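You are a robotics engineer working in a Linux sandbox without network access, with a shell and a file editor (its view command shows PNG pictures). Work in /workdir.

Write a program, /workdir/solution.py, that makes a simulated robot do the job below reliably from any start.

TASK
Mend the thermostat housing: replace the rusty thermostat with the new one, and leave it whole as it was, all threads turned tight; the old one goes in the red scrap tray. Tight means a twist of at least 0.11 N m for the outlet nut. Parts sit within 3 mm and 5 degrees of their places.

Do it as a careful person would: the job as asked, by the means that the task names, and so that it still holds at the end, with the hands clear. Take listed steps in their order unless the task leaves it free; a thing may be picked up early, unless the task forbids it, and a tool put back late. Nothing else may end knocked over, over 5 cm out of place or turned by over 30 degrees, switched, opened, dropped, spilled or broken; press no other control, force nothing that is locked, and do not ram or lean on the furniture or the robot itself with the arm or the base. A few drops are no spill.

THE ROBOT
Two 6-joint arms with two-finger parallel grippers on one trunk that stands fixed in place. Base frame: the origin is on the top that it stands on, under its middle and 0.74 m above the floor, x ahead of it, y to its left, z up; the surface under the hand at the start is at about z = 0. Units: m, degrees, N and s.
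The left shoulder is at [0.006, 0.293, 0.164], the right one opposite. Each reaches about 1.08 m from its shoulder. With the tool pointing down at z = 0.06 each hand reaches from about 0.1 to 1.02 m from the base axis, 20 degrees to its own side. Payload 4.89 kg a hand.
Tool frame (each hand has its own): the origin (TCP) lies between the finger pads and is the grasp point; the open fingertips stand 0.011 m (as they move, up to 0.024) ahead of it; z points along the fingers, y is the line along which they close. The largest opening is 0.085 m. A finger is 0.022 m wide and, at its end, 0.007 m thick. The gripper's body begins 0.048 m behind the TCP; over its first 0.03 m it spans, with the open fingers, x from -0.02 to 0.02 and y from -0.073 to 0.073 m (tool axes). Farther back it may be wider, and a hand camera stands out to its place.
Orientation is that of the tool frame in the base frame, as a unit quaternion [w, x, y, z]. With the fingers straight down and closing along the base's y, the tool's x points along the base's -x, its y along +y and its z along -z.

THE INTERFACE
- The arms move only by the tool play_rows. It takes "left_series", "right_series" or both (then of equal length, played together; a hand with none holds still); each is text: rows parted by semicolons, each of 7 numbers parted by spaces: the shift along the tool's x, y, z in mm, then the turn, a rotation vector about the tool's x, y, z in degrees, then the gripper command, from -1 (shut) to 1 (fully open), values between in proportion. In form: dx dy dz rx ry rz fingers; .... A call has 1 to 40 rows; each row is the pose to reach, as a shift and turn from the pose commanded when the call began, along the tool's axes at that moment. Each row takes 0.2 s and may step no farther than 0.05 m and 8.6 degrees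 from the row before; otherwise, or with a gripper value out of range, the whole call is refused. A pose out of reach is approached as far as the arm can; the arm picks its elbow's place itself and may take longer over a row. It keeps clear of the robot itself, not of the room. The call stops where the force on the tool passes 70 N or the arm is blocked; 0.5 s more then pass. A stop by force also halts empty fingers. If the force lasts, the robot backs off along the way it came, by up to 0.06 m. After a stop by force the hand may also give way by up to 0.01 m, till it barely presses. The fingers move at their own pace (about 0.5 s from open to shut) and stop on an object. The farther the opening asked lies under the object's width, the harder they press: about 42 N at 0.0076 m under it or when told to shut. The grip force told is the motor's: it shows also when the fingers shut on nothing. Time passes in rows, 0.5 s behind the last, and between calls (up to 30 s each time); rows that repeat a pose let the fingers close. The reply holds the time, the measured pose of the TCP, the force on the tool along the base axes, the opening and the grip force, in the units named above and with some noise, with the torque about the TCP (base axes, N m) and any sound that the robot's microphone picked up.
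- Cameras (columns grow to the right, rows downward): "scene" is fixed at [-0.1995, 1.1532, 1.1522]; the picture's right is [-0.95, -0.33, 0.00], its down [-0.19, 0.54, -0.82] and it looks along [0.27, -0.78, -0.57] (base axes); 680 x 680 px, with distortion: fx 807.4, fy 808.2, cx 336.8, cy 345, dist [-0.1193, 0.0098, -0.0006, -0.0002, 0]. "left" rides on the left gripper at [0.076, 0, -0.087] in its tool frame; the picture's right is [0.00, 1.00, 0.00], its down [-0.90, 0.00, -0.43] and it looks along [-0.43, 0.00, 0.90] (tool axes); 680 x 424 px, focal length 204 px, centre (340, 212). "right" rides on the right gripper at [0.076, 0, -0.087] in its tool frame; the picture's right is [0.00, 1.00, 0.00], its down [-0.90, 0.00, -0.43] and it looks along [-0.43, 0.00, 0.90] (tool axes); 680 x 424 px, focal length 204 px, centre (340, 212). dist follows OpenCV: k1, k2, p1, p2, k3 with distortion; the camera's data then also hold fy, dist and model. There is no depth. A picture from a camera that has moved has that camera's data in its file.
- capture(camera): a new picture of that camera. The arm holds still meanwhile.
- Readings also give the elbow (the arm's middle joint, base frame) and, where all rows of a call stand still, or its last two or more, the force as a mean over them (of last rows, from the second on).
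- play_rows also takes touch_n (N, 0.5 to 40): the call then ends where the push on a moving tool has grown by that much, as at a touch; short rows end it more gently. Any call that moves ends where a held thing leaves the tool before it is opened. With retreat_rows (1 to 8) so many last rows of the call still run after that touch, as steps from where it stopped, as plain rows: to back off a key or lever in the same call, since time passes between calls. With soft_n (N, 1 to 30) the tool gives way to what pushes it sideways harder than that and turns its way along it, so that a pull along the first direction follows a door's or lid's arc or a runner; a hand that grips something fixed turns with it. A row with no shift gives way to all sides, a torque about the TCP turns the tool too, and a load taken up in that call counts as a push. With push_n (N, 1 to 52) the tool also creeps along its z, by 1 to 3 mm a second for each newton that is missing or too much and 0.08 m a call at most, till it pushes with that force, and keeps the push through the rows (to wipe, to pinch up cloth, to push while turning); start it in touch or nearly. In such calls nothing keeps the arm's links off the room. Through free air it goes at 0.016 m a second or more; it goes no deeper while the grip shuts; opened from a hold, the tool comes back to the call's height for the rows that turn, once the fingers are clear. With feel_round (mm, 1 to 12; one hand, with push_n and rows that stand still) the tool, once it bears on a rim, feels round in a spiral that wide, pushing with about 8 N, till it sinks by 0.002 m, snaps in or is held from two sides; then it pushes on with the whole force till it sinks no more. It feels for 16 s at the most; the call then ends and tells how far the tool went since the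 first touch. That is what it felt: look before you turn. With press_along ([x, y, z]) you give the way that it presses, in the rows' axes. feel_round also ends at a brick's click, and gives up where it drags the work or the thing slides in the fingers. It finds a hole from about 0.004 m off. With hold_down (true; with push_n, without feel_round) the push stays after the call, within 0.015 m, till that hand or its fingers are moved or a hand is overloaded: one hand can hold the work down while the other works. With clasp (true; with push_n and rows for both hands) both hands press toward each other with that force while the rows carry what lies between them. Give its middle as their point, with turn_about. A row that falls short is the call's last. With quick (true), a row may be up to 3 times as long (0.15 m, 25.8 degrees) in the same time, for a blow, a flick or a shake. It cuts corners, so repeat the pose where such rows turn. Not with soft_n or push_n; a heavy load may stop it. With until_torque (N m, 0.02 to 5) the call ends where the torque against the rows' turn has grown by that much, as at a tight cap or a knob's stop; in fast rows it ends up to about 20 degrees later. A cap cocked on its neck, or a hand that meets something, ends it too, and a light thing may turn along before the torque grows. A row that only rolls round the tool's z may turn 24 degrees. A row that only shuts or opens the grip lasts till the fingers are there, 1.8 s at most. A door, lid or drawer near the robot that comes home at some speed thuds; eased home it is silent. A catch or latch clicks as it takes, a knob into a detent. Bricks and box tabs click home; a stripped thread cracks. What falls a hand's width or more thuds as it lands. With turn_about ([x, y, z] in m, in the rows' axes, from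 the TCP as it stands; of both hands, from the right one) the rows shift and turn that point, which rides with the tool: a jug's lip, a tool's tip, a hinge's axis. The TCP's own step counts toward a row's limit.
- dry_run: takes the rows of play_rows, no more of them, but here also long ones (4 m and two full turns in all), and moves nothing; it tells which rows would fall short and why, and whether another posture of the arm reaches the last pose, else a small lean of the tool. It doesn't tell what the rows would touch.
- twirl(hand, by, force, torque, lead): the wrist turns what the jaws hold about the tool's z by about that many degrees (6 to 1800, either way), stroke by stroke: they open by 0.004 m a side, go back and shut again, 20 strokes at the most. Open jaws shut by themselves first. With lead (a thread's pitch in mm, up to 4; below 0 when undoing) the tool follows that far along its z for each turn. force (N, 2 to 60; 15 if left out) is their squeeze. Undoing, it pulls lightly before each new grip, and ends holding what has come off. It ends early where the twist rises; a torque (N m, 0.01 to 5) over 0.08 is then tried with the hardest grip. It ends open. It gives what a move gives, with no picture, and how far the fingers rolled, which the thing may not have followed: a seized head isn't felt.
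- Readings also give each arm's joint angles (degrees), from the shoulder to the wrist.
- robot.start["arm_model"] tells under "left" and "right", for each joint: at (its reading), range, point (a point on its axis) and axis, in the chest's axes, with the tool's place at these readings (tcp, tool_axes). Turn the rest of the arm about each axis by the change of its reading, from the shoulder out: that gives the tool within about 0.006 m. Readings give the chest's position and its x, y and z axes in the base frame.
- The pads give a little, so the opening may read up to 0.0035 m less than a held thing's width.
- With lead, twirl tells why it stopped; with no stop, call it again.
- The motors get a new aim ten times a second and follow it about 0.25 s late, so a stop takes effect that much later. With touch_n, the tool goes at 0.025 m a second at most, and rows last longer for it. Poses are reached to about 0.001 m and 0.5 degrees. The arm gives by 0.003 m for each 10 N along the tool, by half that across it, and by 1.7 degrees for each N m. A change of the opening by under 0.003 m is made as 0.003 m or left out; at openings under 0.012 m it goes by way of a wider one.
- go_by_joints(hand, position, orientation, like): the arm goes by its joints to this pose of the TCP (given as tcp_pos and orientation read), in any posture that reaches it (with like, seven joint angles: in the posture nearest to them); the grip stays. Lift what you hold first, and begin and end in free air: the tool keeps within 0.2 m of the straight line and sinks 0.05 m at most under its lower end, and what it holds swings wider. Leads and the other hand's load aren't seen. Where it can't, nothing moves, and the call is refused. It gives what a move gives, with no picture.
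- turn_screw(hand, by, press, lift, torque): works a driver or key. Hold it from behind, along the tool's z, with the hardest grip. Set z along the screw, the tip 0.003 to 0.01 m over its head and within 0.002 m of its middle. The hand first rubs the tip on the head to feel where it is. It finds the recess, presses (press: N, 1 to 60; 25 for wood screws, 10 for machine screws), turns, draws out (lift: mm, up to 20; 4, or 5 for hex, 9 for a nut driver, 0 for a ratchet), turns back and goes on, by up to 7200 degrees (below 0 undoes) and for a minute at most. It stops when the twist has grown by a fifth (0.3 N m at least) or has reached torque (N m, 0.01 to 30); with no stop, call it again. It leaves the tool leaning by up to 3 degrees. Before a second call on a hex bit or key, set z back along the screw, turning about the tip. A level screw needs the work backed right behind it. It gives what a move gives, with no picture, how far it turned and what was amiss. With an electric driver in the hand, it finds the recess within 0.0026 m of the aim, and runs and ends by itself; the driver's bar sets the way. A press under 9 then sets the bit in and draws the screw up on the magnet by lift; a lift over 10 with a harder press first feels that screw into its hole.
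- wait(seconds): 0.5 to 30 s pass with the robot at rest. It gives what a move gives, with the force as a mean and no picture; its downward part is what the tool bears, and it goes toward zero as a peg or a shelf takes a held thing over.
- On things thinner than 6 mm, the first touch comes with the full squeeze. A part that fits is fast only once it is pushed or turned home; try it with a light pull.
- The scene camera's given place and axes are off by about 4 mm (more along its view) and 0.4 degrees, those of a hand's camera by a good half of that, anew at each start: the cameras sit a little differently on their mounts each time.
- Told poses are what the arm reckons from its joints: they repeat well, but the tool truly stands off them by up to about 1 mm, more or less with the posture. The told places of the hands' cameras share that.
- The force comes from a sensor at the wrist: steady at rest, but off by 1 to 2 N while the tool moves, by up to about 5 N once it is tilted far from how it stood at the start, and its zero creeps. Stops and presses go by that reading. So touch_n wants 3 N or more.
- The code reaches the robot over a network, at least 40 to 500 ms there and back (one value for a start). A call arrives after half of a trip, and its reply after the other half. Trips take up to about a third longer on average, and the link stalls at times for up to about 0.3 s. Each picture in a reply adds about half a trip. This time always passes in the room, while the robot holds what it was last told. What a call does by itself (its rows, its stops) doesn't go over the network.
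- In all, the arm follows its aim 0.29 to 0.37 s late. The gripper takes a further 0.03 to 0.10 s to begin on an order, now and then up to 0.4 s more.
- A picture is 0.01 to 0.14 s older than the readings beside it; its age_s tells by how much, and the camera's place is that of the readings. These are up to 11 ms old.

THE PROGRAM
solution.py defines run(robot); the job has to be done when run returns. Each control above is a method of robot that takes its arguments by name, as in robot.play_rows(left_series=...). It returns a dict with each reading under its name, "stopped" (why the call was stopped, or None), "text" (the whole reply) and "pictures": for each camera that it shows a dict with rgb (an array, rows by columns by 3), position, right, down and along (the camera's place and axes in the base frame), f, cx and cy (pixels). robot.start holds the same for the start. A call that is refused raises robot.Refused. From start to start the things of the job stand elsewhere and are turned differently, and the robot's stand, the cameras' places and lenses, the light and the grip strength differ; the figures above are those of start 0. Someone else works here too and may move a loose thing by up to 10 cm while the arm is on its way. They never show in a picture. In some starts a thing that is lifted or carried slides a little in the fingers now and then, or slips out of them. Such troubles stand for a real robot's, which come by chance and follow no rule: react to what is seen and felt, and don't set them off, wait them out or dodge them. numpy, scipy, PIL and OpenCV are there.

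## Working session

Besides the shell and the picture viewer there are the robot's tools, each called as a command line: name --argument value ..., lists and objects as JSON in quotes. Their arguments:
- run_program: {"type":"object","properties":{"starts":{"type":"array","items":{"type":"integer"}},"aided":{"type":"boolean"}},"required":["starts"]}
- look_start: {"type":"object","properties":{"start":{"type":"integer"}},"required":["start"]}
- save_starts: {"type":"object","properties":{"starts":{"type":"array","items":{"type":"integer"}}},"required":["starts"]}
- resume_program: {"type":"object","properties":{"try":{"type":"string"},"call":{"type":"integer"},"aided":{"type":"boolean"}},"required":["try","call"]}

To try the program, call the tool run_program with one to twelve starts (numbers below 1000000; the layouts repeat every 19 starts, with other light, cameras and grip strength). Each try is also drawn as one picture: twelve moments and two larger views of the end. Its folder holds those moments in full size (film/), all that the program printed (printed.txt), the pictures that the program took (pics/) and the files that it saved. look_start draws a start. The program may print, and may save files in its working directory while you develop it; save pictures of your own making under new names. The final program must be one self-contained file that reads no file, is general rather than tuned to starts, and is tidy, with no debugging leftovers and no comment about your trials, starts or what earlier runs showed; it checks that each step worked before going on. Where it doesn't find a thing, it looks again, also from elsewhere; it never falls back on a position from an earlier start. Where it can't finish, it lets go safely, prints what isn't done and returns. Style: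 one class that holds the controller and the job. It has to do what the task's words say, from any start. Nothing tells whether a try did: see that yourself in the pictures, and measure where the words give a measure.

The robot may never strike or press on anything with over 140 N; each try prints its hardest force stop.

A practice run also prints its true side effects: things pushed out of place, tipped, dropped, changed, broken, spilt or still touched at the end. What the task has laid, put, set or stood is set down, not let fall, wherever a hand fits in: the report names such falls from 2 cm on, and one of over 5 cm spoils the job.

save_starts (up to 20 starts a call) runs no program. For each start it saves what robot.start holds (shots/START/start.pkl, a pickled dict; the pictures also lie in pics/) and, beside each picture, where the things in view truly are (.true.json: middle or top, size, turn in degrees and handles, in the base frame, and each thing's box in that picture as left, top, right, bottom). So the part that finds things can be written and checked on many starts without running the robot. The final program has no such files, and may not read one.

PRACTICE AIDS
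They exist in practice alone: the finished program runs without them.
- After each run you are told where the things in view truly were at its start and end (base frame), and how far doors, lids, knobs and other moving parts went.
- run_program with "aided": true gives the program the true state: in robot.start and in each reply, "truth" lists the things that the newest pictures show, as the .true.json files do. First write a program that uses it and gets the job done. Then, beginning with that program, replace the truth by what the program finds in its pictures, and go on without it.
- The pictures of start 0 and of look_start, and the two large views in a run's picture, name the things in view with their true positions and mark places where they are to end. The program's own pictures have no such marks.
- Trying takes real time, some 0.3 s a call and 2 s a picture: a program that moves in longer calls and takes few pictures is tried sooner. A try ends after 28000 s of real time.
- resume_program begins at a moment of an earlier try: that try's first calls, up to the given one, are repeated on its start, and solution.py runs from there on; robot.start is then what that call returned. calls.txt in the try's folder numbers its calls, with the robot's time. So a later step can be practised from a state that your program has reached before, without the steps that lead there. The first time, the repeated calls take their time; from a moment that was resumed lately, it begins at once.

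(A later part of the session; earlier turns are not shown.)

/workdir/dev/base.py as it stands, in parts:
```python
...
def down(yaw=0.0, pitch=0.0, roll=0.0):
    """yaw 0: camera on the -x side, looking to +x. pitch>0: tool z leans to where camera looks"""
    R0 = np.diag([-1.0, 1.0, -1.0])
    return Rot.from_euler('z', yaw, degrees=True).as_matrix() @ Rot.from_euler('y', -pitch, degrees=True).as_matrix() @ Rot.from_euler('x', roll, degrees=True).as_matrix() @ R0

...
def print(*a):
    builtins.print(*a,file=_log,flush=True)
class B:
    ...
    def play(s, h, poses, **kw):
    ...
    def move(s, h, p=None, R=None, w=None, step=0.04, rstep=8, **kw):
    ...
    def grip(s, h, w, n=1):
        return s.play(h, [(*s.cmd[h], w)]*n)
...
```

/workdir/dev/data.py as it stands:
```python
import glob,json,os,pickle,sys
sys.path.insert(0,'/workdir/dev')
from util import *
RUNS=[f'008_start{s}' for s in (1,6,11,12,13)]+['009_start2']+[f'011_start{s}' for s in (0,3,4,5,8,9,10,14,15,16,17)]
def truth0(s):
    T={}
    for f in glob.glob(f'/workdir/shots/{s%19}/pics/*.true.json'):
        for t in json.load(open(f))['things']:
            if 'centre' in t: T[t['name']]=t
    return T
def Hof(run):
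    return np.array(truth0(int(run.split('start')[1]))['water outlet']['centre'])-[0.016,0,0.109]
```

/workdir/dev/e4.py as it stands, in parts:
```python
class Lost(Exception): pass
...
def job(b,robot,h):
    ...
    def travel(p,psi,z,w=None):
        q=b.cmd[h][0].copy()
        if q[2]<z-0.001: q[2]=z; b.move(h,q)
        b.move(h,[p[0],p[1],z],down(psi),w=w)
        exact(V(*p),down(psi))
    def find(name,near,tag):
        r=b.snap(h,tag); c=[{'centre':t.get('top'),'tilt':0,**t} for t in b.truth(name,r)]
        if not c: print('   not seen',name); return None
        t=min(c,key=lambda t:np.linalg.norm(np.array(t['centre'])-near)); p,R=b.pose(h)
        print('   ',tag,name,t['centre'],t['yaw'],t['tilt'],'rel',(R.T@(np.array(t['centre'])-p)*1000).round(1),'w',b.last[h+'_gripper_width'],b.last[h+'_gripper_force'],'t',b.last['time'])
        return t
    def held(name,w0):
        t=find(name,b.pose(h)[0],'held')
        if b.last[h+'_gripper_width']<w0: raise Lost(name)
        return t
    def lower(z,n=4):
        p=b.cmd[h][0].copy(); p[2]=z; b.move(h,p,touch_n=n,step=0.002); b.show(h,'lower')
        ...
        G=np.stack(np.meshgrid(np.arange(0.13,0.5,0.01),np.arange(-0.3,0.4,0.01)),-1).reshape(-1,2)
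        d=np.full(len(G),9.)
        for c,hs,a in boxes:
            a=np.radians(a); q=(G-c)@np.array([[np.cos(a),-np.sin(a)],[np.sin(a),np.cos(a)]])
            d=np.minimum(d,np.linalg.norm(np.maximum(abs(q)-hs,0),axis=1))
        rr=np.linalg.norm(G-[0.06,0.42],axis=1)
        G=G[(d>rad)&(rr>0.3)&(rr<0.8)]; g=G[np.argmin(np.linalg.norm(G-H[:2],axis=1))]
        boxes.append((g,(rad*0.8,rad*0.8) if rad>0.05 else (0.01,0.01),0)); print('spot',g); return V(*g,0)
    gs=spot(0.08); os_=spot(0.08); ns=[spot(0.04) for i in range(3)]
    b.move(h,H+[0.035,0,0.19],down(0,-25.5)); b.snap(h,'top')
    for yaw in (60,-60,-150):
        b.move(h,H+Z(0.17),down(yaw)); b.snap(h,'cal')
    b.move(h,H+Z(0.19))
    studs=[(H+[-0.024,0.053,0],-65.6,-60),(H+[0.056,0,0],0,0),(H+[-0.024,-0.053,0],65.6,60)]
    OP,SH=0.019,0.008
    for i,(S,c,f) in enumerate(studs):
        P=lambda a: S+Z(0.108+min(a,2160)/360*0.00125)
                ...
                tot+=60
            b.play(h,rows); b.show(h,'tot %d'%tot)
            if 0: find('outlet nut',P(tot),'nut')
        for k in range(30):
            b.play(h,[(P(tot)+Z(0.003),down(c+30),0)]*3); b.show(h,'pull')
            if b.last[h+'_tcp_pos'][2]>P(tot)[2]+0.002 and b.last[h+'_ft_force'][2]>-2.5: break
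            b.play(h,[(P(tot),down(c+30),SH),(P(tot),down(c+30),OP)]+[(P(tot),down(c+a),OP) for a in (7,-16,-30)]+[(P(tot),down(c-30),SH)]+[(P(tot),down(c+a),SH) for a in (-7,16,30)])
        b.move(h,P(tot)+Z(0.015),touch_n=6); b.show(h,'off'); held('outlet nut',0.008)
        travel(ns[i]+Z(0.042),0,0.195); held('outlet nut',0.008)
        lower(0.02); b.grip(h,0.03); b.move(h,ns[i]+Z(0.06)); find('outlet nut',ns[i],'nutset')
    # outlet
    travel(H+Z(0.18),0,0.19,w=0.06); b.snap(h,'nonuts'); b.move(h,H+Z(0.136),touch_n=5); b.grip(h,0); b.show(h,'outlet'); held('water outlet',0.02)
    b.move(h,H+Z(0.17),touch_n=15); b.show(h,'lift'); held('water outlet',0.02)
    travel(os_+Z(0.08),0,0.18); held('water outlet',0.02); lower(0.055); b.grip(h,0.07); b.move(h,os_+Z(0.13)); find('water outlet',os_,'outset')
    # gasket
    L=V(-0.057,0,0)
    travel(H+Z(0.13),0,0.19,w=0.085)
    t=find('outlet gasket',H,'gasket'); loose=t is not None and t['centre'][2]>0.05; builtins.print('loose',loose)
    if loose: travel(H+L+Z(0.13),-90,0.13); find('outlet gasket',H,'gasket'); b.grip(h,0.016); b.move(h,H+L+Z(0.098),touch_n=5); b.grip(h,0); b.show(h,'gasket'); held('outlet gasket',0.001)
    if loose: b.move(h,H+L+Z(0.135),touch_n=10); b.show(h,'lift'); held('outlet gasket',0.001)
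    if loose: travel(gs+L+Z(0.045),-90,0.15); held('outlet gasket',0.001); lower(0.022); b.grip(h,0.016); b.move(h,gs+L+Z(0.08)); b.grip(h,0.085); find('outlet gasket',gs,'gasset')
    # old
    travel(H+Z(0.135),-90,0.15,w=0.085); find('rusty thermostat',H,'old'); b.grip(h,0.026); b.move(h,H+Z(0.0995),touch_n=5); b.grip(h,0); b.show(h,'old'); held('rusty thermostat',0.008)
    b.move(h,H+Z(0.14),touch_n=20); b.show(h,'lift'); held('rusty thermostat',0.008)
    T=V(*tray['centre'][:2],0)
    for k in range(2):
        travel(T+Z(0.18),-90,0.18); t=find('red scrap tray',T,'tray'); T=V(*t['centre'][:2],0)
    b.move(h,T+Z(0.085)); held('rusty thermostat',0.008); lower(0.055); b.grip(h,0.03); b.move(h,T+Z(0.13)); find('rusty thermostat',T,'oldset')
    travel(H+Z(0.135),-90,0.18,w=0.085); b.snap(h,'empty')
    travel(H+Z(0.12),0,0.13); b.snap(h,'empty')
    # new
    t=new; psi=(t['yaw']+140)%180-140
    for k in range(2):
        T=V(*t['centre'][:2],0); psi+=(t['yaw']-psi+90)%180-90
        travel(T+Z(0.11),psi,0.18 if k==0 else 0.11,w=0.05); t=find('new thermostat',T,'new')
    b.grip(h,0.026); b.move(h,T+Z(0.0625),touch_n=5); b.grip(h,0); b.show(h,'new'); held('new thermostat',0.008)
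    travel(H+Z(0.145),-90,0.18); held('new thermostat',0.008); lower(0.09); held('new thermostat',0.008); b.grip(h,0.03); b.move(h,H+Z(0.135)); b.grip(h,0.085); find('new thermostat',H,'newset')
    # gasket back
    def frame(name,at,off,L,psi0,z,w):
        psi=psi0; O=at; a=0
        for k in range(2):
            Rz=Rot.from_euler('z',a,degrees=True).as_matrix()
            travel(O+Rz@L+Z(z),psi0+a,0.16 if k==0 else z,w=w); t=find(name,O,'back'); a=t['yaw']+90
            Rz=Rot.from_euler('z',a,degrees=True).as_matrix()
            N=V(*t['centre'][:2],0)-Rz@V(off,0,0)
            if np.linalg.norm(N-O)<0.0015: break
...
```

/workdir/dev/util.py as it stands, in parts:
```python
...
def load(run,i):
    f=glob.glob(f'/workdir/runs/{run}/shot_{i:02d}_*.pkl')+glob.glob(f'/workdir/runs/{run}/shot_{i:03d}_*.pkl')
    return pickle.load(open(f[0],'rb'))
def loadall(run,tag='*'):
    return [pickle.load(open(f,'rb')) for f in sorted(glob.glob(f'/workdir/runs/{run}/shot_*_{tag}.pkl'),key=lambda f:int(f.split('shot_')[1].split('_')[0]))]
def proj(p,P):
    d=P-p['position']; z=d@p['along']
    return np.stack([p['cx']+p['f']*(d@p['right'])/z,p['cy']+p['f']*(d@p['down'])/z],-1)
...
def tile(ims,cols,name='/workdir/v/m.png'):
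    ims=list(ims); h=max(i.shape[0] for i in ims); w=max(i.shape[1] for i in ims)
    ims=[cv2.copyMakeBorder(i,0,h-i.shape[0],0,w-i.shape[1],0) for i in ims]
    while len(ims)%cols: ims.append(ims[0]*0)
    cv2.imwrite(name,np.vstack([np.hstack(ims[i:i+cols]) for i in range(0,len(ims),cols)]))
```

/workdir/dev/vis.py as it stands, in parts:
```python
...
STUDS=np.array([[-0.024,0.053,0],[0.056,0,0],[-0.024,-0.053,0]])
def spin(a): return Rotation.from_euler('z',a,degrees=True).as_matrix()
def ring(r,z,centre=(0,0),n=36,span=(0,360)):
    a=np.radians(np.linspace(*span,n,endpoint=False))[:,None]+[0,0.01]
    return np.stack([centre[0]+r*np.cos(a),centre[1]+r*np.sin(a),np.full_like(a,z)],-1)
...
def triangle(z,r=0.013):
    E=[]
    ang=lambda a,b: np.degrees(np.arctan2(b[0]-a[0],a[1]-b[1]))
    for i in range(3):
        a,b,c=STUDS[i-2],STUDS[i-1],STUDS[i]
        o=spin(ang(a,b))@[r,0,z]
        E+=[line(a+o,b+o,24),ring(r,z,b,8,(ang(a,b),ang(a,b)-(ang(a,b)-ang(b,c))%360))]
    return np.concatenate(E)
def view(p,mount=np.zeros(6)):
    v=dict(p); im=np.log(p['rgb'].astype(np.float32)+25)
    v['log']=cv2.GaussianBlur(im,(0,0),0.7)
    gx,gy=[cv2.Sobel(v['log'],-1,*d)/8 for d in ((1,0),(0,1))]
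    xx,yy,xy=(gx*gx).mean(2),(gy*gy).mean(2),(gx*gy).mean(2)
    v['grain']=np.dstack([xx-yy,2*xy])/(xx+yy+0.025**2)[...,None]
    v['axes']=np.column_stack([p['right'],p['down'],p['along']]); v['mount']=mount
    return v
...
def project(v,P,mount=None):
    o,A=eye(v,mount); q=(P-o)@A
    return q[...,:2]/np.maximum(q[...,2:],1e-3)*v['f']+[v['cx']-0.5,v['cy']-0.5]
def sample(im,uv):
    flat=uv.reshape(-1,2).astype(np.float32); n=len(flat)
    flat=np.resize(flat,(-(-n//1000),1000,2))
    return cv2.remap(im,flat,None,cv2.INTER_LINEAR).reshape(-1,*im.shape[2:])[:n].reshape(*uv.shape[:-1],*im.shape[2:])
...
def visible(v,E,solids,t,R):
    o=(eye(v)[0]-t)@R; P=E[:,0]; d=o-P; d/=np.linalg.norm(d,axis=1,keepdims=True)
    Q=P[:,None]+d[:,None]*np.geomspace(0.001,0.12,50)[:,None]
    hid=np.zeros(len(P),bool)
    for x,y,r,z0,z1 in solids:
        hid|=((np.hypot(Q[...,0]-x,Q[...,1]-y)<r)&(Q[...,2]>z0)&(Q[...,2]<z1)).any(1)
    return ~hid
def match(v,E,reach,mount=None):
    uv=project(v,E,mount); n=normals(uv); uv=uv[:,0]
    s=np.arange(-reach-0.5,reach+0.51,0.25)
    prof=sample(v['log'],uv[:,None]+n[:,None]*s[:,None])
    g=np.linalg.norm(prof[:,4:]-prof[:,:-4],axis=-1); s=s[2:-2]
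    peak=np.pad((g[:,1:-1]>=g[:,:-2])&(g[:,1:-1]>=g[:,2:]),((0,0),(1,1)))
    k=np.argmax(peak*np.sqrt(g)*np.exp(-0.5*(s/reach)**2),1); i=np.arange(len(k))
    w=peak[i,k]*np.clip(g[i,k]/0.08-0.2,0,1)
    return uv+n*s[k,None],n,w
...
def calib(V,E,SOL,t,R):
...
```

View /workdir/v/m.png

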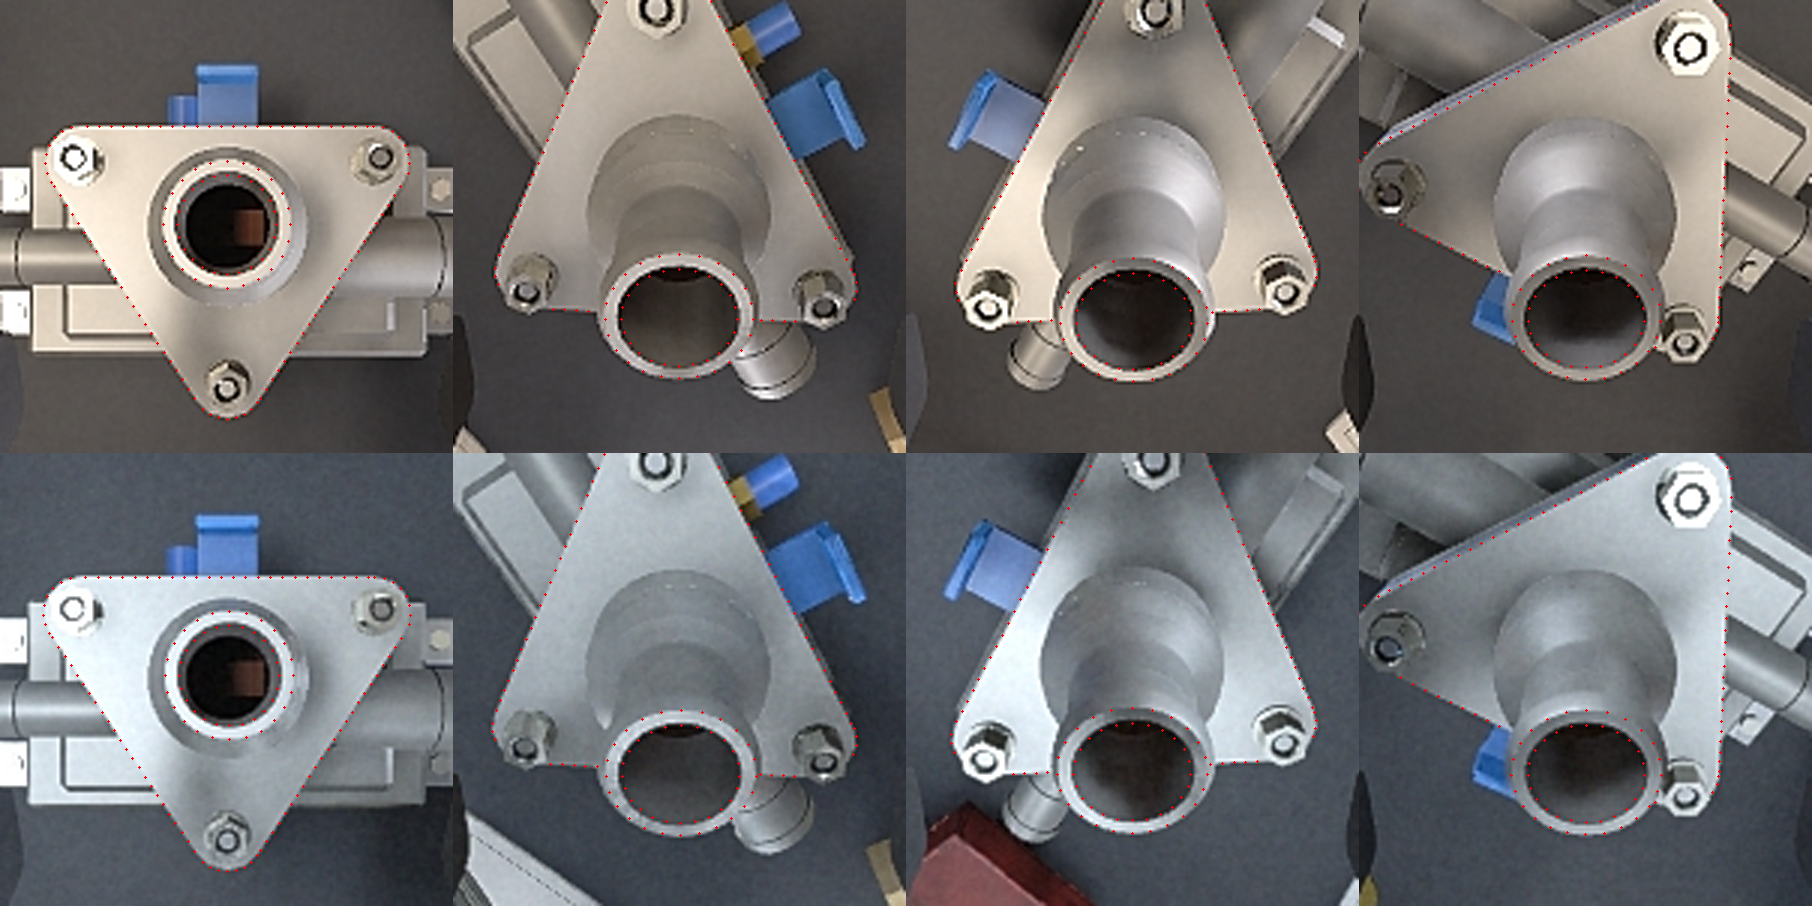

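```bash
cd /workdir && python - <<'E'
import re
s=open('dev/vis.py').read()
s=s.replace("""im=np.log(p['rgb'].astype(np.float32)+25)
    v['log']=cv2.GaussianBlur(im,(0,0),0.7)
    gx,gy=[cv2.Sobel(v['log'],-1,*d)/8 for d in ((1,0),(0,1))]""","""im=p['rgb'].astype(np.float32)+25
    v['im']=cv2.GaussianBlur(im,(0,0),0.7); lvl=cv2.GaussianBlur(im.mean(2),(0,0),3)[...,None]
    gx,gy=[cv2.Sobel(v['im'],-1,*d)/8/lvl for d in ((1,0),(0,1))]""")
s=s.replace("""prof=sample(v['log'],uv[:,None]+n[:,None]*s[:,None])""","""prof=sample(v['im'],uv[:,None]+n[:,None]*s[:,None]); prof/=prof.mean((1,2),keepdims=True)+1""")
open('dev/vis.py','w').write(s)
E
cat > dev/t3.py <<'E'
import sys; sys.path.insert(0,'/workdir/dev')
from data import *
import vis
from vis import *
SOL=[(0,0,0.027,0.08,0.097),(0,0,0.022,0.08,0.107),(0,0,0.018,0.08,0.1455)]+[(s[0],s[1],0.008,0.08,0.092) for s in STUDS]
def model(p):
    vis.STUDS=np.array([[p[0],p[1],0],[p[2],0,0],[p[0],-p[1],0]])/1000
    return np.concatenate([triangle(0.08,p[3]/1000),ring(p[4]/1000,p[6]/1000,n=36),ring(p[5]/1000,p[6]/1000,n=36)])
p0=np.array([-24,53,56,13,13,16,147.])
VV=[[view(load(r,i)) for i in range(0,5)] for r in RUNS]
for it in range(2):
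    E=model(p0); D=[]; x0=[p0]
    for r,V in zip(RUNS,VV):
        H=Hof(r); (t,R,m,q),M,res=calib(V,E,SOL,H,spin(0))
        D.append((H,[(v,visible(v,E,SOL,t,R),*match(v,E@R.T+t,1.5,m)) for v in V])); x0.append(np.r_[(t-H)[:2]*1000,np.degrees(R[1,0]),m*1000])
    x0=np.concatenate(x0)
    def one(P,H,M,y):
        Q=P@spin(y[2]).T+H+[y[0]/1000,y[1]/1000,0]
        return np.r_[np.concatenate([(w*((project(v,Q,y[3:]/1000)-uv)*n).sum(1))[ok] for v,ok,uv,n,w in M]),y[3:]/10]
    def res(x):
        P=model(x[:7])[:,0]
        return np.concatenate([one(P,H,M,y) for (H,M),y in zip(D,x[7:].reshape(-1,9))])
    x=least_squares(res,x0,loss='soft_l1',f_scale=0.3,max_nfev=12).x; p0=x[:7]; Y=x[7:].reshape(-1,9)
    print(p0.round(2),Y.mean(0).round(2),Y.std(0).round(2))
E
python dev/t3.py
```

```text
[-23.78  52.49  55.69  13.58  13.19  16.29 147.3 ] [-0.08 -0.12  0.04  0.46  1.59  0.81 -1.19  0.18 -0.31] [0.32 0.21 0.14 1.49 1.27 2.85 2.12 2.7  2.85]
[-23.78  52.48  55.7   13.61  13.21  16.32 147.36] [-0.06 -0.12  0.06  0.47  1.58  0.66 -1.39  0.16 -0.49] [0.33 0.21 0.11 1.56 1.25 2.95 2.11 2.49 2.7 ]
```

```bash
cd /workdir && cat >> dev/data.py <<'E'
from vis import *
NECK=np.concatenate([ring(0.0131,0.147,n=24),ring(0.0162,0.147,n=24)])
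OUT=np.concatenate([triangle(0.08,0.0133),NECK])
SOL=[(0,0,0.027,0.08,0.097),(0,0,0.022,0.08,0.107),(0,0,0.018,0.08,0.1455)]+[(s[0],s[1],0.008,0.08,0.092) for s in STUDS]
def cal(r):
    f=f'/workdir/runs/{r}/cal.npy'
    if not os.path.exists(f):
        (t,R,m,q),M,res=calib([view(load(r,i)) for i in range(5)],OUT,SOL,Hof(r),spin(0)); np.save(f,m)
    return np.load(f)
def crop(v,P,hw,S,pts=None,gam=0.75):
    c=project(v,np.array(P,float)).round().astype(int)
    im=cv2.resize(cv2.getRectSubPix(v['rgb'][...,::-1].copy(),(2*hw+1,2*hw+1),tuple(map(float,c))),None,fx=S,fy=S,interpolation=cv2.INTER_CUBIC)
    im=(255*(im/255.)**gam).astype(np.uint8)
    if pts is not None:
        for a in project(v,pts): cv2.circle(im,tuple(((a-c+hw+0.5)*S-0.5).round().astype(int).tolist()),1,(0,0,255),-1)
    return np.ascontiguousarray(im[::-1,::-1])
def near(p,name):
    c=[t for t in p['truth'] if t['name']==name and 'centre' in t]
    return min(c,key=lambda t:np.linalg.norm(t['centre']-p['pose'][0])) if c else None
E
python - <<'E'
import sys; sys.path.insert(0,'dev')
from data import *
A=[];Bq=[];C=[];D=[];F=[]
for r in RUNS[6:]:
    if '15' in r: continue
    m=cal(r)
    p=loadall(r,'nutset')[0]; A.append(crop(view(p,m),near(p,'outlet nut')['centre'],22,4))
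    p=loadall(r,'nutset')[2]; Bq.append(crop(view(p,m),near(p,'outlet nut')['centre'],22,4))
    p=loadall(r,'held')[2]; C.append(crop(view(p,m),near(p,'outlet nut')['centre'],22,4))
    p=loadall(r,'new')[1]; D.append(crop(view(p,m),near(p,'new thermostat')['centre'],45,2))
    p=[p for p in loadall(r,'held') if near(p,'new thermostat') and near(p,'new thermostat')['centre'][2]>0.09][0]; F.append(crop(view(p,m),near(p,'new thermostat')['centre'],60,1.5))
tile(A+Bq+C+D+F,10)
E
```

```text
(no output)
```

View /workdir/v/m.png

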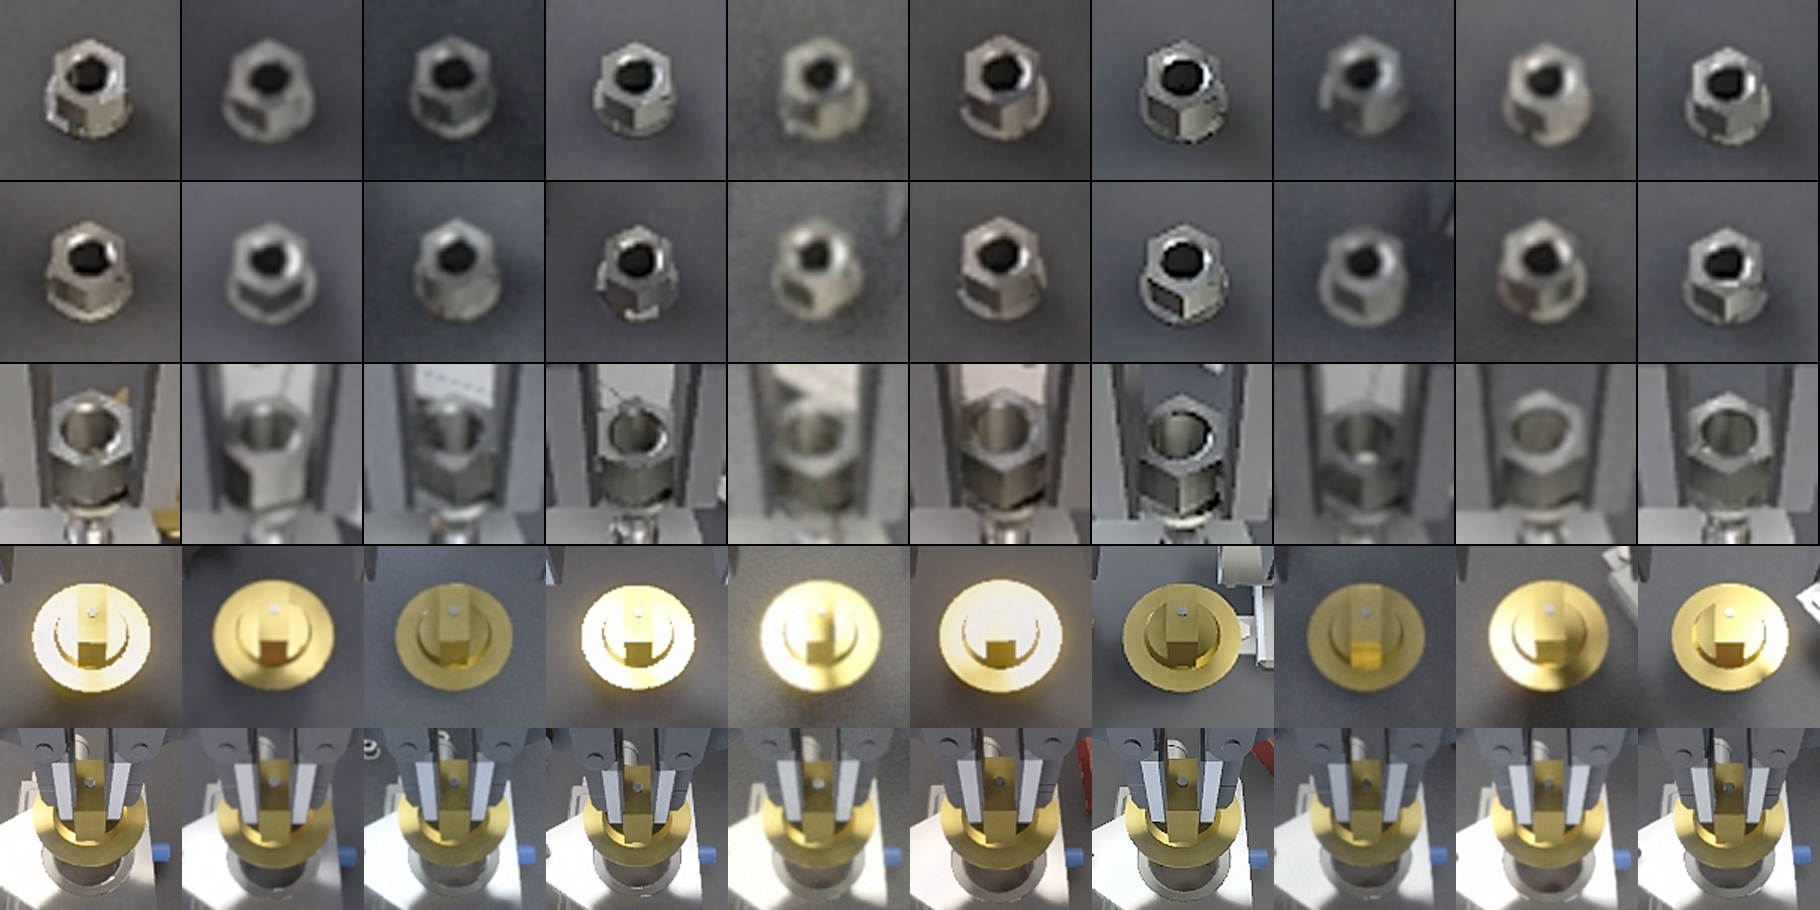

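```bash
cd /workdir && python - <<'E'
import sys; sys.path.insert(0,'dev')
from data import *
L=[]
for r in RUNS[5:]:
    m=cal(r); T=truth0(int(r.split('start')[1])).get('new thermostat')
    if T is None: continue
    for p in loadall(r)[:32]:
        t=near(p,'new thermostat')
        if t and t['centre'][2]<0.03:
            d=np.array(t['centre'])-p['position']; n=np.linalg.norm(d); el=np.degrees(np.arcsin(-d[2]/n)); uv=proj(p,np.array(t['centre']))
            if el<50 and n<0.2 and 60<uv[0]<620 and 60<uv[1]<290: L.append((n,el,p,m,t))
L.sort(key=lambda a:a[0]); ims=[]
for n,el,p,m,t in L[:12]:
    v=view(p,m); c=np.array([*t['centre'][:2],0]); R=spin(t['yaw'])
    P=np.concatenate([ring(0.0255,0.031)[:,0],ring(0.016,0.036)[:,0],ring(0.015,0,n=20)[:,0],[[a*x,b*0.006,z] for a in(1,-1) for b in (1,-1) for x,z in ((0.0125,0.05),(0.0175,0.036))]])
    ims.append(crop(v,t['centre'],60,2.5,P@R.T+c))
tile(ims,6)
E
```

```text
(no output)
```

View /workdir/v/m.png

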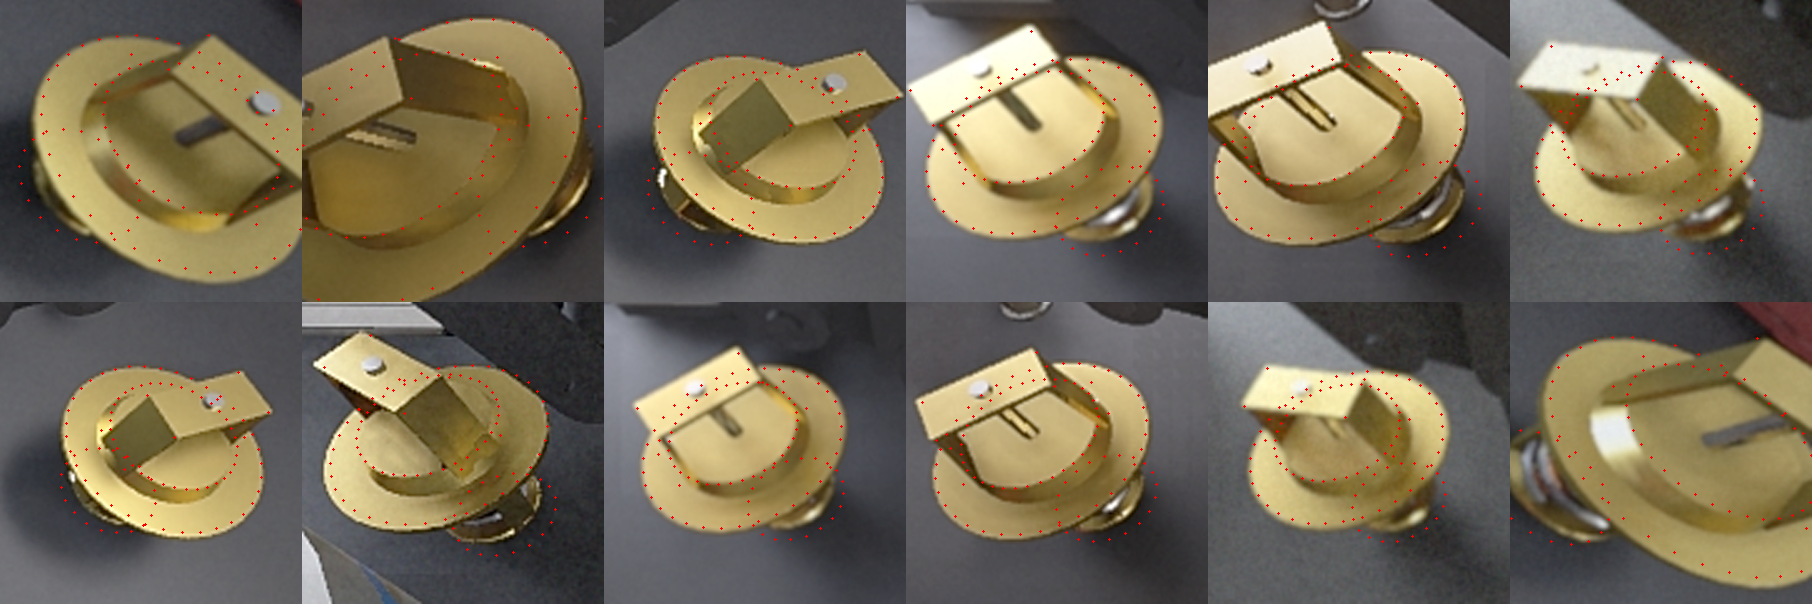

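```bash
cd /workdir && python - <<'E'
s=open('dev/e4.py').read()
s=s[:s.index("    # gasket back")]
s=s.replace("gs=spot(0.08); os_=spot(0.08); ns=[spot(0.04) for i in range(3)]","""G=np.stack(np.meshgrid(np.arange(0.13,0.6,0.01),np.arange(-0.3,0.5,0.01)),-1).reshape(-1,2)
    def spot():
        d=np.full(len(G),9.)
        for c,hs,a in boxes:
            a=np.radians(a); q=(G-c)@np.array([[np.cos(a),-np.sin(a)],[np.sin(a),np.cos(a)]])
            d=np.minimum(d,np.linalg.norm(np.maximum(abs(q)-hs,0),axis=1))
        rr=np.linalg.norm(G-[0.06,0.42],axis=1)
        g=G[np.argmax(np.minimum(d,0.13)*((rr>0.33)&(rr<0.75))-0.01*np.linalg.norm(G-H[:2],axis=1))]; boxes.append((g,(0.01,0.01),0)); return V(*g,0)
    def drop(name,z,zv):
        S=spot(); travel(S+V(-0.02,0,z),0,0.33)
        b.play(h,[(S+V(-0.02+0.01*k,0,z),down(0),0.085) for k in range(1,4)]); b.last=robot.wait(seconds=1.5)
        b.move(h,S+Z(0.3),down(0,-25.5)); t=find(name,S,'fallhigh')
        if t is None: return
        builtins.print(name,t['centre'],t['yaw'],t['tilt'],'went',(np.array(t['centre'])-S)[:2].round(3))
        C=V(*t['centre'][:2],0); boxes.append((C[:2],(0.02,0.02),0))
        if np.linalg.norm(C-S)>0.06: return
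        b.move(h,C+Z(zv+0.07),down(0)); find(name,C,'fallmid')
        for a in (60,-60,-150): b.move(h,C+Z(zv),down(a)); b.grip(h,0.085); find(name,C,'fall')
        b.move(h,C+Z(0.33),down(0)); b.move(h,H+Z(0.33))""")
s=s.replace("""travel(ns[i]+Z(0.042),0,0.195); held('outlet nut',0.008)
        lower(0.02); b.grip(h,0.03); b.move(h,ns[i]+Z(0.06)); find('outlet nut',ns[i],'nutset')""","drop('outlet nut',0.14,0.07)")
s=s.replace("travel(os_+Z(0.08),0,0.18); held('water outlet',0.02); lower(0.055); b.grip(h,0.07); b.move(h,os_+Z(0.13)); find('water outlet',os_,'outset')","drop('water outlet',0.17,0.14); builtins.print([(t['centre'],t['tilt']) for t in b.shots[-1]['truth'] if 'gasket' in t['name']])")
a=s.index("    # gasket\n"); c=s.index("    # old")
s=s[:a]+s[c:]
a=s.index("    T=V(*tray['centre']"); c=s.index("    # new")
s=s[:a]+"    drop('rusty thermostat',0.17,0.11)\n"+s[c:]
a=s.index("    travel(H+Z(0.145),-90,0.18)")
s=s[:a]+"    drop('new thermostat',0.17,0.11)\n"
open('dev/e6.py','w').write(s)
E
cat dev/base.py dev/e6.py > solution.py; python -c "import ast;ast.parse(open('/workdir/solution.py').read())"
```

```text
(no output)
```

run_program --starts '[3,7,8,14,15,18]' --aided true

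```text
start 3: the program ran to its end; ended at 554 s after 217 calls; force stops 0; side effects: wj stat old was dropped, not set down; picture: runs/013_start3/film.png
truly, at the start (base frame, m): new thermostat middle [0.164, -0.017, 0.026], turned -48.0 degrees; outlet gasket middle [0.285, -0.03, 0.077], turned -90.0 degrees; water outlet middle [0.296, -0.03, 0.109], turned -90.0 degrees; outlet nut middle [0.336, -0.03, 0.086], turned -90.0 degrees; outlet nut middle [0.256, 0.023, 0.086], turned -90.0 degrees; outlet nut middle [0.256, -0.083, 0.086], turned -90.0 degrees; rusty thermostat middle [0.28, -0.03, 0.063], turned -90.0 degrees; red scrap tray top [0.234, -0.282, 0.004], turned -82.0 degrees; leaflet middle [0.487, -0.096, 0.133], turned -90.0 degrees; red scrap tray middle [0.234, -0.282, 0.014], turned -82.0 degrees
truly, at the end (base frame, m): new thermostat middle [0.31, 0.2, 0.026], turned 1.0 degrees; outlet gasket middle [0.52, 0.45, 0.009], turned -90.0 degrees; water outlet middle [0.53, 0.45, 0.041], turned -90.0 degrees; outlet nut middle [0.409, 0.256, 0.007], turned 44.0 degrees; outlet nut middle [0.364, 0.43, 0.006], turned -84.0 degrees; rusty thermostat middle [0.46, 0.37, 0.026], turned 0.0 degrees; red scrap tray top [0.234, -0.282, 0.004], turned -82.0 degrees; leaflet middle [0.487, -0.096, 0.133], turned -90.0 degrees; thermostat stand middle [0.23, 0.22, 0.017], turned -90.0 degrees; red scrap tray middle [0.234, -0.282, 0.014], turned -82.0 degrees
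outlet nut [0.409, 0.256, 0.007] 44.0 96 went [ 0.009 -0.034]
outlet nut [0.539, 0.294, 0.006] -78.0 0 went [-0.021  0.004]
outlet nut [0.364, 0.43, 0.006] -84.0 0 went [-0.026 -0.   ]
water outlet [0.53, 0.45, 0.041] -90.0 0 went [-0. -0.]
[([0.52, 0.45, 0.009], 0)]
rusty thermostat [0.46, 0.37, 0.026] 0.0 0 went [-0. -0.]
new thermostat [0.31, 0.2, 0.026] 1.0 0 went [-0.02 -0.  ]

start 7: the program ran to its end; ended at 559 s after 216 calls; force stops 0; side effects: wj stat old was dropped, not set down; picture: runs/013_start7/film.png
truly, at the start (base frame, m): new thermostat middle [0.382, 0.218, 0.026], turned -111.0 degrees; outlet gasket middle [0.335, -0.03, 0.077], turned -90.0 degrees; water outlet middle [0.346, -0.03, 0.109], turned -90.0 degrees; outlet nut middle [0.386, -0.03, 0.086], turned -90.0 degrees; outlet nut middle [0.306, 0.023, 0.086], turned -90.0 degrees; outlet nut middle [0.306, -0.083, 0.086], turned -90.0 degrees; rusty thermostat middle [0.33, -0.03, 0.063], turned -90.0 degrees; red scrap tray top [0.31, -0.337, 0.004], turned -73.0 degrees; leaflet middle [0.531, -0.004, 0.133], turned -89.0 degrees; thermostat stand middle [0.28, 0.22, 0.017], turned -90.0 degrees; red scrap tray middle [0.31, -0.337, 0.014], turned -73.0 degrees
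truly, at the end (base frame, m): new thermostat middle [0.17, -0.03, 0.026], turned 0.0 degrees; outlet gasket middle [0.435, 0.491, 0.009], turned -91.0 degrees; water outlet middle [0.445, 0.491, 0.041], turned -91.0 degrees; outlet nut middle [0.521, 0.375, 0.006], turned -27.0 degrees; rusty thermostat middle [0.171, 0.1, 0.026], turned 0.0 degrees; red scrap tray top [0.31, -0.337, 0.004], turned -73.0 degrees; leaflet middle [0.531, -0.004, 0.133], turned -89.0 degrees; thermostat stand middle [0.28, 0.22, 0.017], turned -90.0 degrees; red scrap tray middle [0.31, -0.337, 0.014], turned -73.0 degrees
outlet nut [0.373, 0.372, 0.007] -34.0 100 went [-0.027 -0.018]
outlet nut [0.521, 0.375, 0.006] -27.0 0 went [-0.019 -0.005]
outlet nut [0.57, 0.49, 0.006] -157.0 0 went [-0.02 -0.  ]
water outlet [0.445, 0.491, 0.041] -91.0 0 went [-0.005  0.001]
[([0.435, 0.491, 0.009], 0)]
rusty thermostat [0.171, 0.1, 0.026] 0.0 0 went [-0.019 -0.   ]
new thermostat [0.17, -0.03, 0.026] 0.0 0 went [-0.02 -0.  ]

start 8: the program crashed; ended at 385 s after 125 calls; force stops 0; side effects: wj stat old was dropped, not set down; picture: runs/013_start8/film.png
truly, at the start (base frame, m): new thermostat middle [0.223, 0.143, 0.026], turned 82.0 degrees; outlet gasket middle [0.335, 0.07, 0.077], turned -90.0 degrees; water outlet middle [0.346, 0.07, 0.109], turned -90.0 degrees; outlet nut middle [0.386, 0.07, 0.086], turned -90.0 degrees; outlet nut middle [0.306, 0.123, 0.086], turned -90.0 degrees; outlet nut middle [0.306, 0.017, 0.086], turned -90.0 degrees; red scrap tray top [0.32, -0.21, 0.004], turned -118.0 degrees; leaflet middle [0.558, 0.04, 0.133], turned -96.0 degrees; red scrap tray middle [0.32, -0.21, 0.014], turned -118.0 degrees
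truly, at the end (base frame, m): 
[]
Traceback (most recent call last):
  File "solution.py", line 82, in run
    try: job(b,robot,h)
         ~~~^^^^^^^^^^^
  File "solution.py", line 188, in job
    T=V(*t['centre'][:2],0); psi+=(t['yaw']-psi+90)%180-90
         ~^^^^^^^^^^
TypeError: 'NoneType' object is not subscriptable

start 14: the program ran to its end; ended at 526 s after 203 calls; force stops 0; side effects: wj stat old was dropped, not set down; picture: runs/013_start14/film.png
truly, at the start (base frame, m): new thermostat middle [0.169, 0.004, 0.026], turned 36.0 degrees; outlet gasket middle [0.335, 0.07, 0.077], turned -90.0 degrees; water outlet middle [0.346, 0.07, 0.109], turned -90.0 degrees; outlet nut middle [0.386, 0.07, 0.086], turned -90.0 degrees; outlet nut middle [0.306, 0.123, 0.086], turned -90.0 degrees; outlet nut middle [0.306, 0.017, 0.086], turned -90.0 degrees; red scrap tray top [0.22, -0.157, 0.004], turned -70.0 degrees; leaflet middle [0.542, 0.165, 0.133], turned -86.0 degrees; thermostat stand middle [0.28, 0.32, 0.017], turned -90.0 degrees
truly, at the end (base frame, m): new thermostat middle [0.169, 0.004, 0.026], turned 36.0 degrees; outlet gasket middle [0.511, -0.174, 0.009], turned -90.0 degrees; water outlet middle [0.527, -0.178, 0.041], turned -91.0 degrees; outlet nut middle [0.312, -0.116, 0.007], turned 128.0 degrees; outlet nut middle [0.386, -0.242, 0.006], turned -38.0 degrees; outlet nut middle [0.388, 0.485, 0.008], turned 79.0 degrees; rusty thermostat middle [0.271, -0.29, 0.026], turned 1.0 degrees; red scrap tray top [0.22, -0.157, 0.004], turned -70.0 degrees; air flow sensor middle [0.29, -0.39, 0.013], turned 1.0 degrees; red scrap tray middle [0.22, -0.157, 0.014], turned -70.0 degrees
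outlet nut [0.386, -0.242, 0.006] -38.0 180 went [-0.034 -0.012]
outlet nut [0.312, -0.116, 0.007] 128.0 96 went [-0.048  0.014]
outlet nut [0.388, 0.485, 0.008] 79.0 92 went [-0.002 -0.005]
water outlet [0.527, -0.178, 0.041] -91.0 0 went [ 0.007 -0.008]
[([0.511, -0.174, 0.009], 0)]
rusty thermostat [0.271, -0.29, 0.026] 1.0 0 went [-0.019  0.   ]
lost new thermostat

start 15: the program ran to its end; ended at 540 s after 229 calls; force stops 0; side effects: wj stat old was dropped, not set down; picture: runs/013_start15/film.png
truly, at the start (base frame, m): new thermostat middle [0.347, 0.136, 0.026], turned 154.0 degrees; outlet gasket middle [0.285, 0.02, 0.077], turned -90.0 degrees; water outlet middle [0.296, 0.02, 0.109], turned -90.0 degrees; outlet nut middle [0.336, 0.02, 0.086], turned -90.0 degrees; outlet nut middle [0.256, 0.073, 0.086], turned -90.0 degrees; outlet nut middle [0.256, -0.033, 0.086], turned -90.0 degrees; rusty thermostat middle [0.28, 0.02, 0.063], turned -90.0 degrees; red scrap tray top [0.127, -0.114, 0.004], turned -109.0 degrees; leaflet middle [0.523, -0.001, 0.133], turned -94.0 degrees; thermostat stand middle [0.23, 0.27, 0.017], turned -90.0 degrees
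truly, at the end (base frame, m): new thermostat middle [0.331, 0.26, 0.026], turned 180.0 degrees; outlet gasket middle [0.567, 0.496, 0.009], turned -96.0 degrees; water outlet middle [0.576, 0.496, 0.041], turned -97.0 degrees; outlet nut middle [0.513, 0.379, 0.006], turned -89.0 degrees; outlet nut middle [0.371, 0.379, 0.006], turned -29.0 degrees; outlet nut middle [0.274, -0.218, 0.006], turned -151.0 degrees; red scrap tray top [0.127, -0.114, 0.004], turned -109.0 degrees; leaflet middle [0.523, -0.001, 0.133], turned -94.0 degrees; red scrap tray middle [0.127, -0.114, 0.014], turned -109.0 degrees; thermostat stand middle [0.23, 0.27, 0.017], turned -90.0 degrees
outlet nut [0.371, 0.379, 0.006] -29.0 0 went [-0.019 -0.001]
outlet nut [0.513, 0.379, 0.006] -89.0 0 went [-0.017 -0.001]
outlet nut [0.274, -0.218, 0.006] -151.0 0 went [-0.016 -0.028]
water outlet [0.576, 0.496, 0.041] -97.0 0 went [-0.014  0.006]
[([0.567, 0.496, 0.009], 0)]
rusty thermostat [0.422, 0.489, 0.026] 0.0 0 went [-0.018 -0.001]
new thermostat [0.331, 0.26, 0.026] 180.0 0 went [-0.019 -0.   ]

start 18: the program ran to its end; ended at 422 s after 144 calls; force stops 0; side effects: none; picture: runs/013_start18/film.png
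truly, at the start (base frame, m): new thermostat middle [0.145, 0.145, 0.026], turned -100.0 degrees; outlet gasket middle [0.285, 0.12, 0.077], turned -90.0 degrees; water outlet middle [0.296, 0.12, 0.109], turned -90.0 degrees; outlet nut middle [0.336, 0.12, 0.086], turned -90.0 degrees; outlet nut middle [0.256, 0.173, 0.086], turned -90.0 degrees; outlet nut middle [0.256, 0.067, 0.086], turned -90.0 degrees; red scrap tray top [0.154, -0.126, 0.004], turned -80.0 degrees; leaflet middle [0.466, 0.229, 0.133], turned -89.0 degrees
truly, at the end (base frame, m): new thermostat middle [0.145, 0.145, 0.026], turned -100.0 degrees; outlet gasket middle [0.577, -0.106, 0.009], turned -89.0 degrees; water outlet middle [0.59, -0.102, 0.041], turned -90.0 degrees; outlet nut middle [0.434, -0.252, 0.007], turned -62.0 degrees; outlet nut middle [0.283, -0.155, 0.008], turned 41.0 degrees; outlet nut middle [0.292, -0.312, 0.006], turned -152.0 degrees; rusty thermostat middle [0.28, 0.121, 0.063], turned -96.0 degrees; red scrap tray top [0.154, -0.126, 0.004], turned -80.0 degrees; leaflet middle [0.466, 0.229, 0.133], turned -89.0 degrees; thermostat stand middle [0.23, 0.37, 0.017], turned -90.0 degrees; red scrap tray middle [0.154, -0.126, 0.014], turned -80.0 degrees
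outlet nut [0.283, -0.155, 0.008] 41.0 101 went [-0.067  0.005]
outlet nut [0.434, -0.252, 0.007] -62.0 96 went [-0.056 -0.092]
outlet nut [0.292, -0.312, 0.006] -152.0 0 went [-0.008 -0.022]
water outlet [0.59, -0.102, 0.041] -90.0 0 went [-0.     0.008]
[([0.577, -0.106, 0.009], 0)]
lost rusty thermostat
```

```bash
cd /workdir && for s in 8 14 18; do echo == $s; grep -v "^tot\|after\|fall\|pull" runs/013_start$s/log.txt | cut -c1-170 | tail -$([ $s = 8 ] && echo 22 || echo 9); done; grep -c "left the tool" runs/013*/log.txt; grep "held" runs/013_start15/log.txt | head -3
```

```text
== 8
nutgrip t 132.4 p [0.3857 0.0696 0.1084] e [-0.1  0.1  0.1] F [-0.3, -0.5, 0.3] M [0.1, -0.04, 0.02] w 0.013 16.4 J7 30.7 
first t 134.0 p [0.3857 0.0695 0.1085] e [30.   0.1  0. ] F [-0.6, -0.5, 0.4] M [0.06, -0.07, 0.0] w 0.0133 16.6 J7 60.8 
off t 220.9 p [0.3859 0.0698 0.1298] e [29.9 -0.1  0.1] F [0.1, -0.5, -0.4] M [0.08, 0.02, -0.01] w 0.013 28.1 J7 60.7 
   not seen outlet nut
   not seen outlet nut
nutgrip t 240.9 p [0.3059 0.0165 0.1076] e [59.7  0.   0.2] F [-0.6, -0.2, 0.7] M [0.06, -0.04, 0.02] w 0.013 16.3 J7 101.9 
first t 242.7 p [0.3059 0.0165 0.1077] e [95.5  0.1  0.1] F [-0.2, 0.8, 1.2] M [-0.01, -0.05, -0.01] w 0.0133 16.4 J7 137.6 
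off t 324.5 p [0.3059 0.0167 0.1299] e [95.4 -0.1  0.1] F [-0.3, -0.1, -0.5] M [0.02, -0.04, -0.01] w 0.013 27.8 J7 137.6 
   not seen outlet nut
   not seen outlet nut
outlet t 344.3 p [0.3296 0.0696 0.1356] e [-0.2 -0.  -0.2] F [-0.4, 0.1, 0.7] M [0.04, 0.14, 0.01] w 0.0335 27.8 J7 34.5 
   not seen water outlet
lift t 346.6 p [0.3297 0.0695 0.1694] e [-0.3 -0.  -0.2] F [0.1, -0.1, -2.7] M [0.02, 0.01, -0.01] w 0.0335 27.6 J7 34.4 
   not seen water outlet
   not seen water outlet
   not seen rusty thermostat
old t 366.2 p [0.3299 0.0696 0.0988] e [-90.2   0.    0.2] F [-0.2, -0.1, 0.7] M [0.03, -0.03, 0.02] w 0.0119 27.5 J7 -55.3 
   not seen rusty thermostat
lift t 368.7 p [0.3293 0.0699 0.1395] e [-90.2   0.    0.2] F [0.2, 0.3, -1.0] M [-0.03, 0.04, -0.01] w 0.0119 27.4 J7 -55.3 
   not seen rusty thermostat
   not seen rusty thermostat
   not seen new thermostat
== 14
      exact 337.71 337.71
      exact 337.71 337.71
    new new thermostat [0.169, 0.004, 0.026] 36.0 0 rel [-150.7  302.1  183.8] w 0.0501 0.0 t 510.5
      exact 337.71 337.71
      exact 337.71 337.71
    new new thermostat [0.169, 0.004, 0.026] 36.0 0 rel [-150.6  302.2  183.8] w 0.0501 0.1 t 515.3
new t 520.3 p [ 0.1607 -0.333   0.1854] e [25.1 -0.1 -0. ] F [-0.3, -0.1, 0.5] M [-0.01, -0.04, 0.0] w 0.0 25.2 J7 97.4 
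    held new thermostat [0.169, 0.004, 0.026] 36.0 0 rel [-150.   301.8  159.6] w 0.0 25.2 t 520.3
 t 523.4 p [ 0.1607 -0.333   0.1854] e [25.1 -0.1 -0. ] F [-0.3, 0.1, 0.9] M [-0.03, -0.04, 0.0] w 0.0 25.4 J7 97.4 
== 18
    old rusty thermostat [0.28, 0.12, 0.063] -90.0 0 rel [ 0.1 -1.5 62. ] w 0.0853 0.2 t 410.5
old t 415.3 p [0.2812 0.1203 0.0966] e [-89.9  -0.    0.5] F [-1.6, 0.4, 3.9] M [0.0, 0.24, 0.03] w 0.012 28.9 J7 -57.2 
    held rusty thermostat [0.281, 0.12, 0.063] -90.0 0 rel [-0.3 -0.5 33.6] w 0.012 28.9 t 415.3
ODD t 417.8 p [0.2814 0.1201 0.1391] e [-89.9  -0.    0.6] F [0.2, -0.4, 0.3] M [0.06, 0.04, 0.01] w 0.0 23.4 J7 -57.1 STOP
     ['stopped in row 2 (left hand): the held thing left the tool; the commanded pose is now the measured one']
lift t 417.8 p [0.2814 0.1201 0.1391] e [-89.9  -0.    0.6] F [0.2, -0.4, 0.3] M [0.06, 0.04, 0.01] w 0.0 23.4 J7 -57.1 STOP
     ['stopped in row 2 (left hand): the held thing left the tool; the commanded pose is now the measured one']
    held rusty thermostat [0.28, 0.121, 0.063] -96.0 0 rel [ 0.9 -2.3 76.1] w 0.0 23.4 t 417.8
 t 420.5 p [0.2814 0.1201 0.1391] e [-89.9  -0.    0.6] F [0.2, -0.6, 0.1] M [0.08, 0.04, 0.01] w 0.0 22.8 J7 -57.1 
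runs/013_start14/log.txt:0
runs/013_start15/log.txt:0
runs/013_start18/log.txt:2
runs/013_start3/log.txt:0
runs/013_start7/log.txt:0
runs/013_start8/log.txt:0
    held outlet nut [0.256, 0.073, 0.108] -67.0 0 rel [ 0.3 -0.5 21.8] w 0.0132 40.9 t 105.7
    held outlet nut [0.336, 0.02, 0.109] -61.0 0 rel [ 0.3 -0.4 20.7] w 0.0132 40.5 t 225.8
    held outlet nut [0.255, -0.033, 0.108] -54.0 0 rel [-0.4  0.9 21.7] w 0.0129 40.6 t 376.1
```

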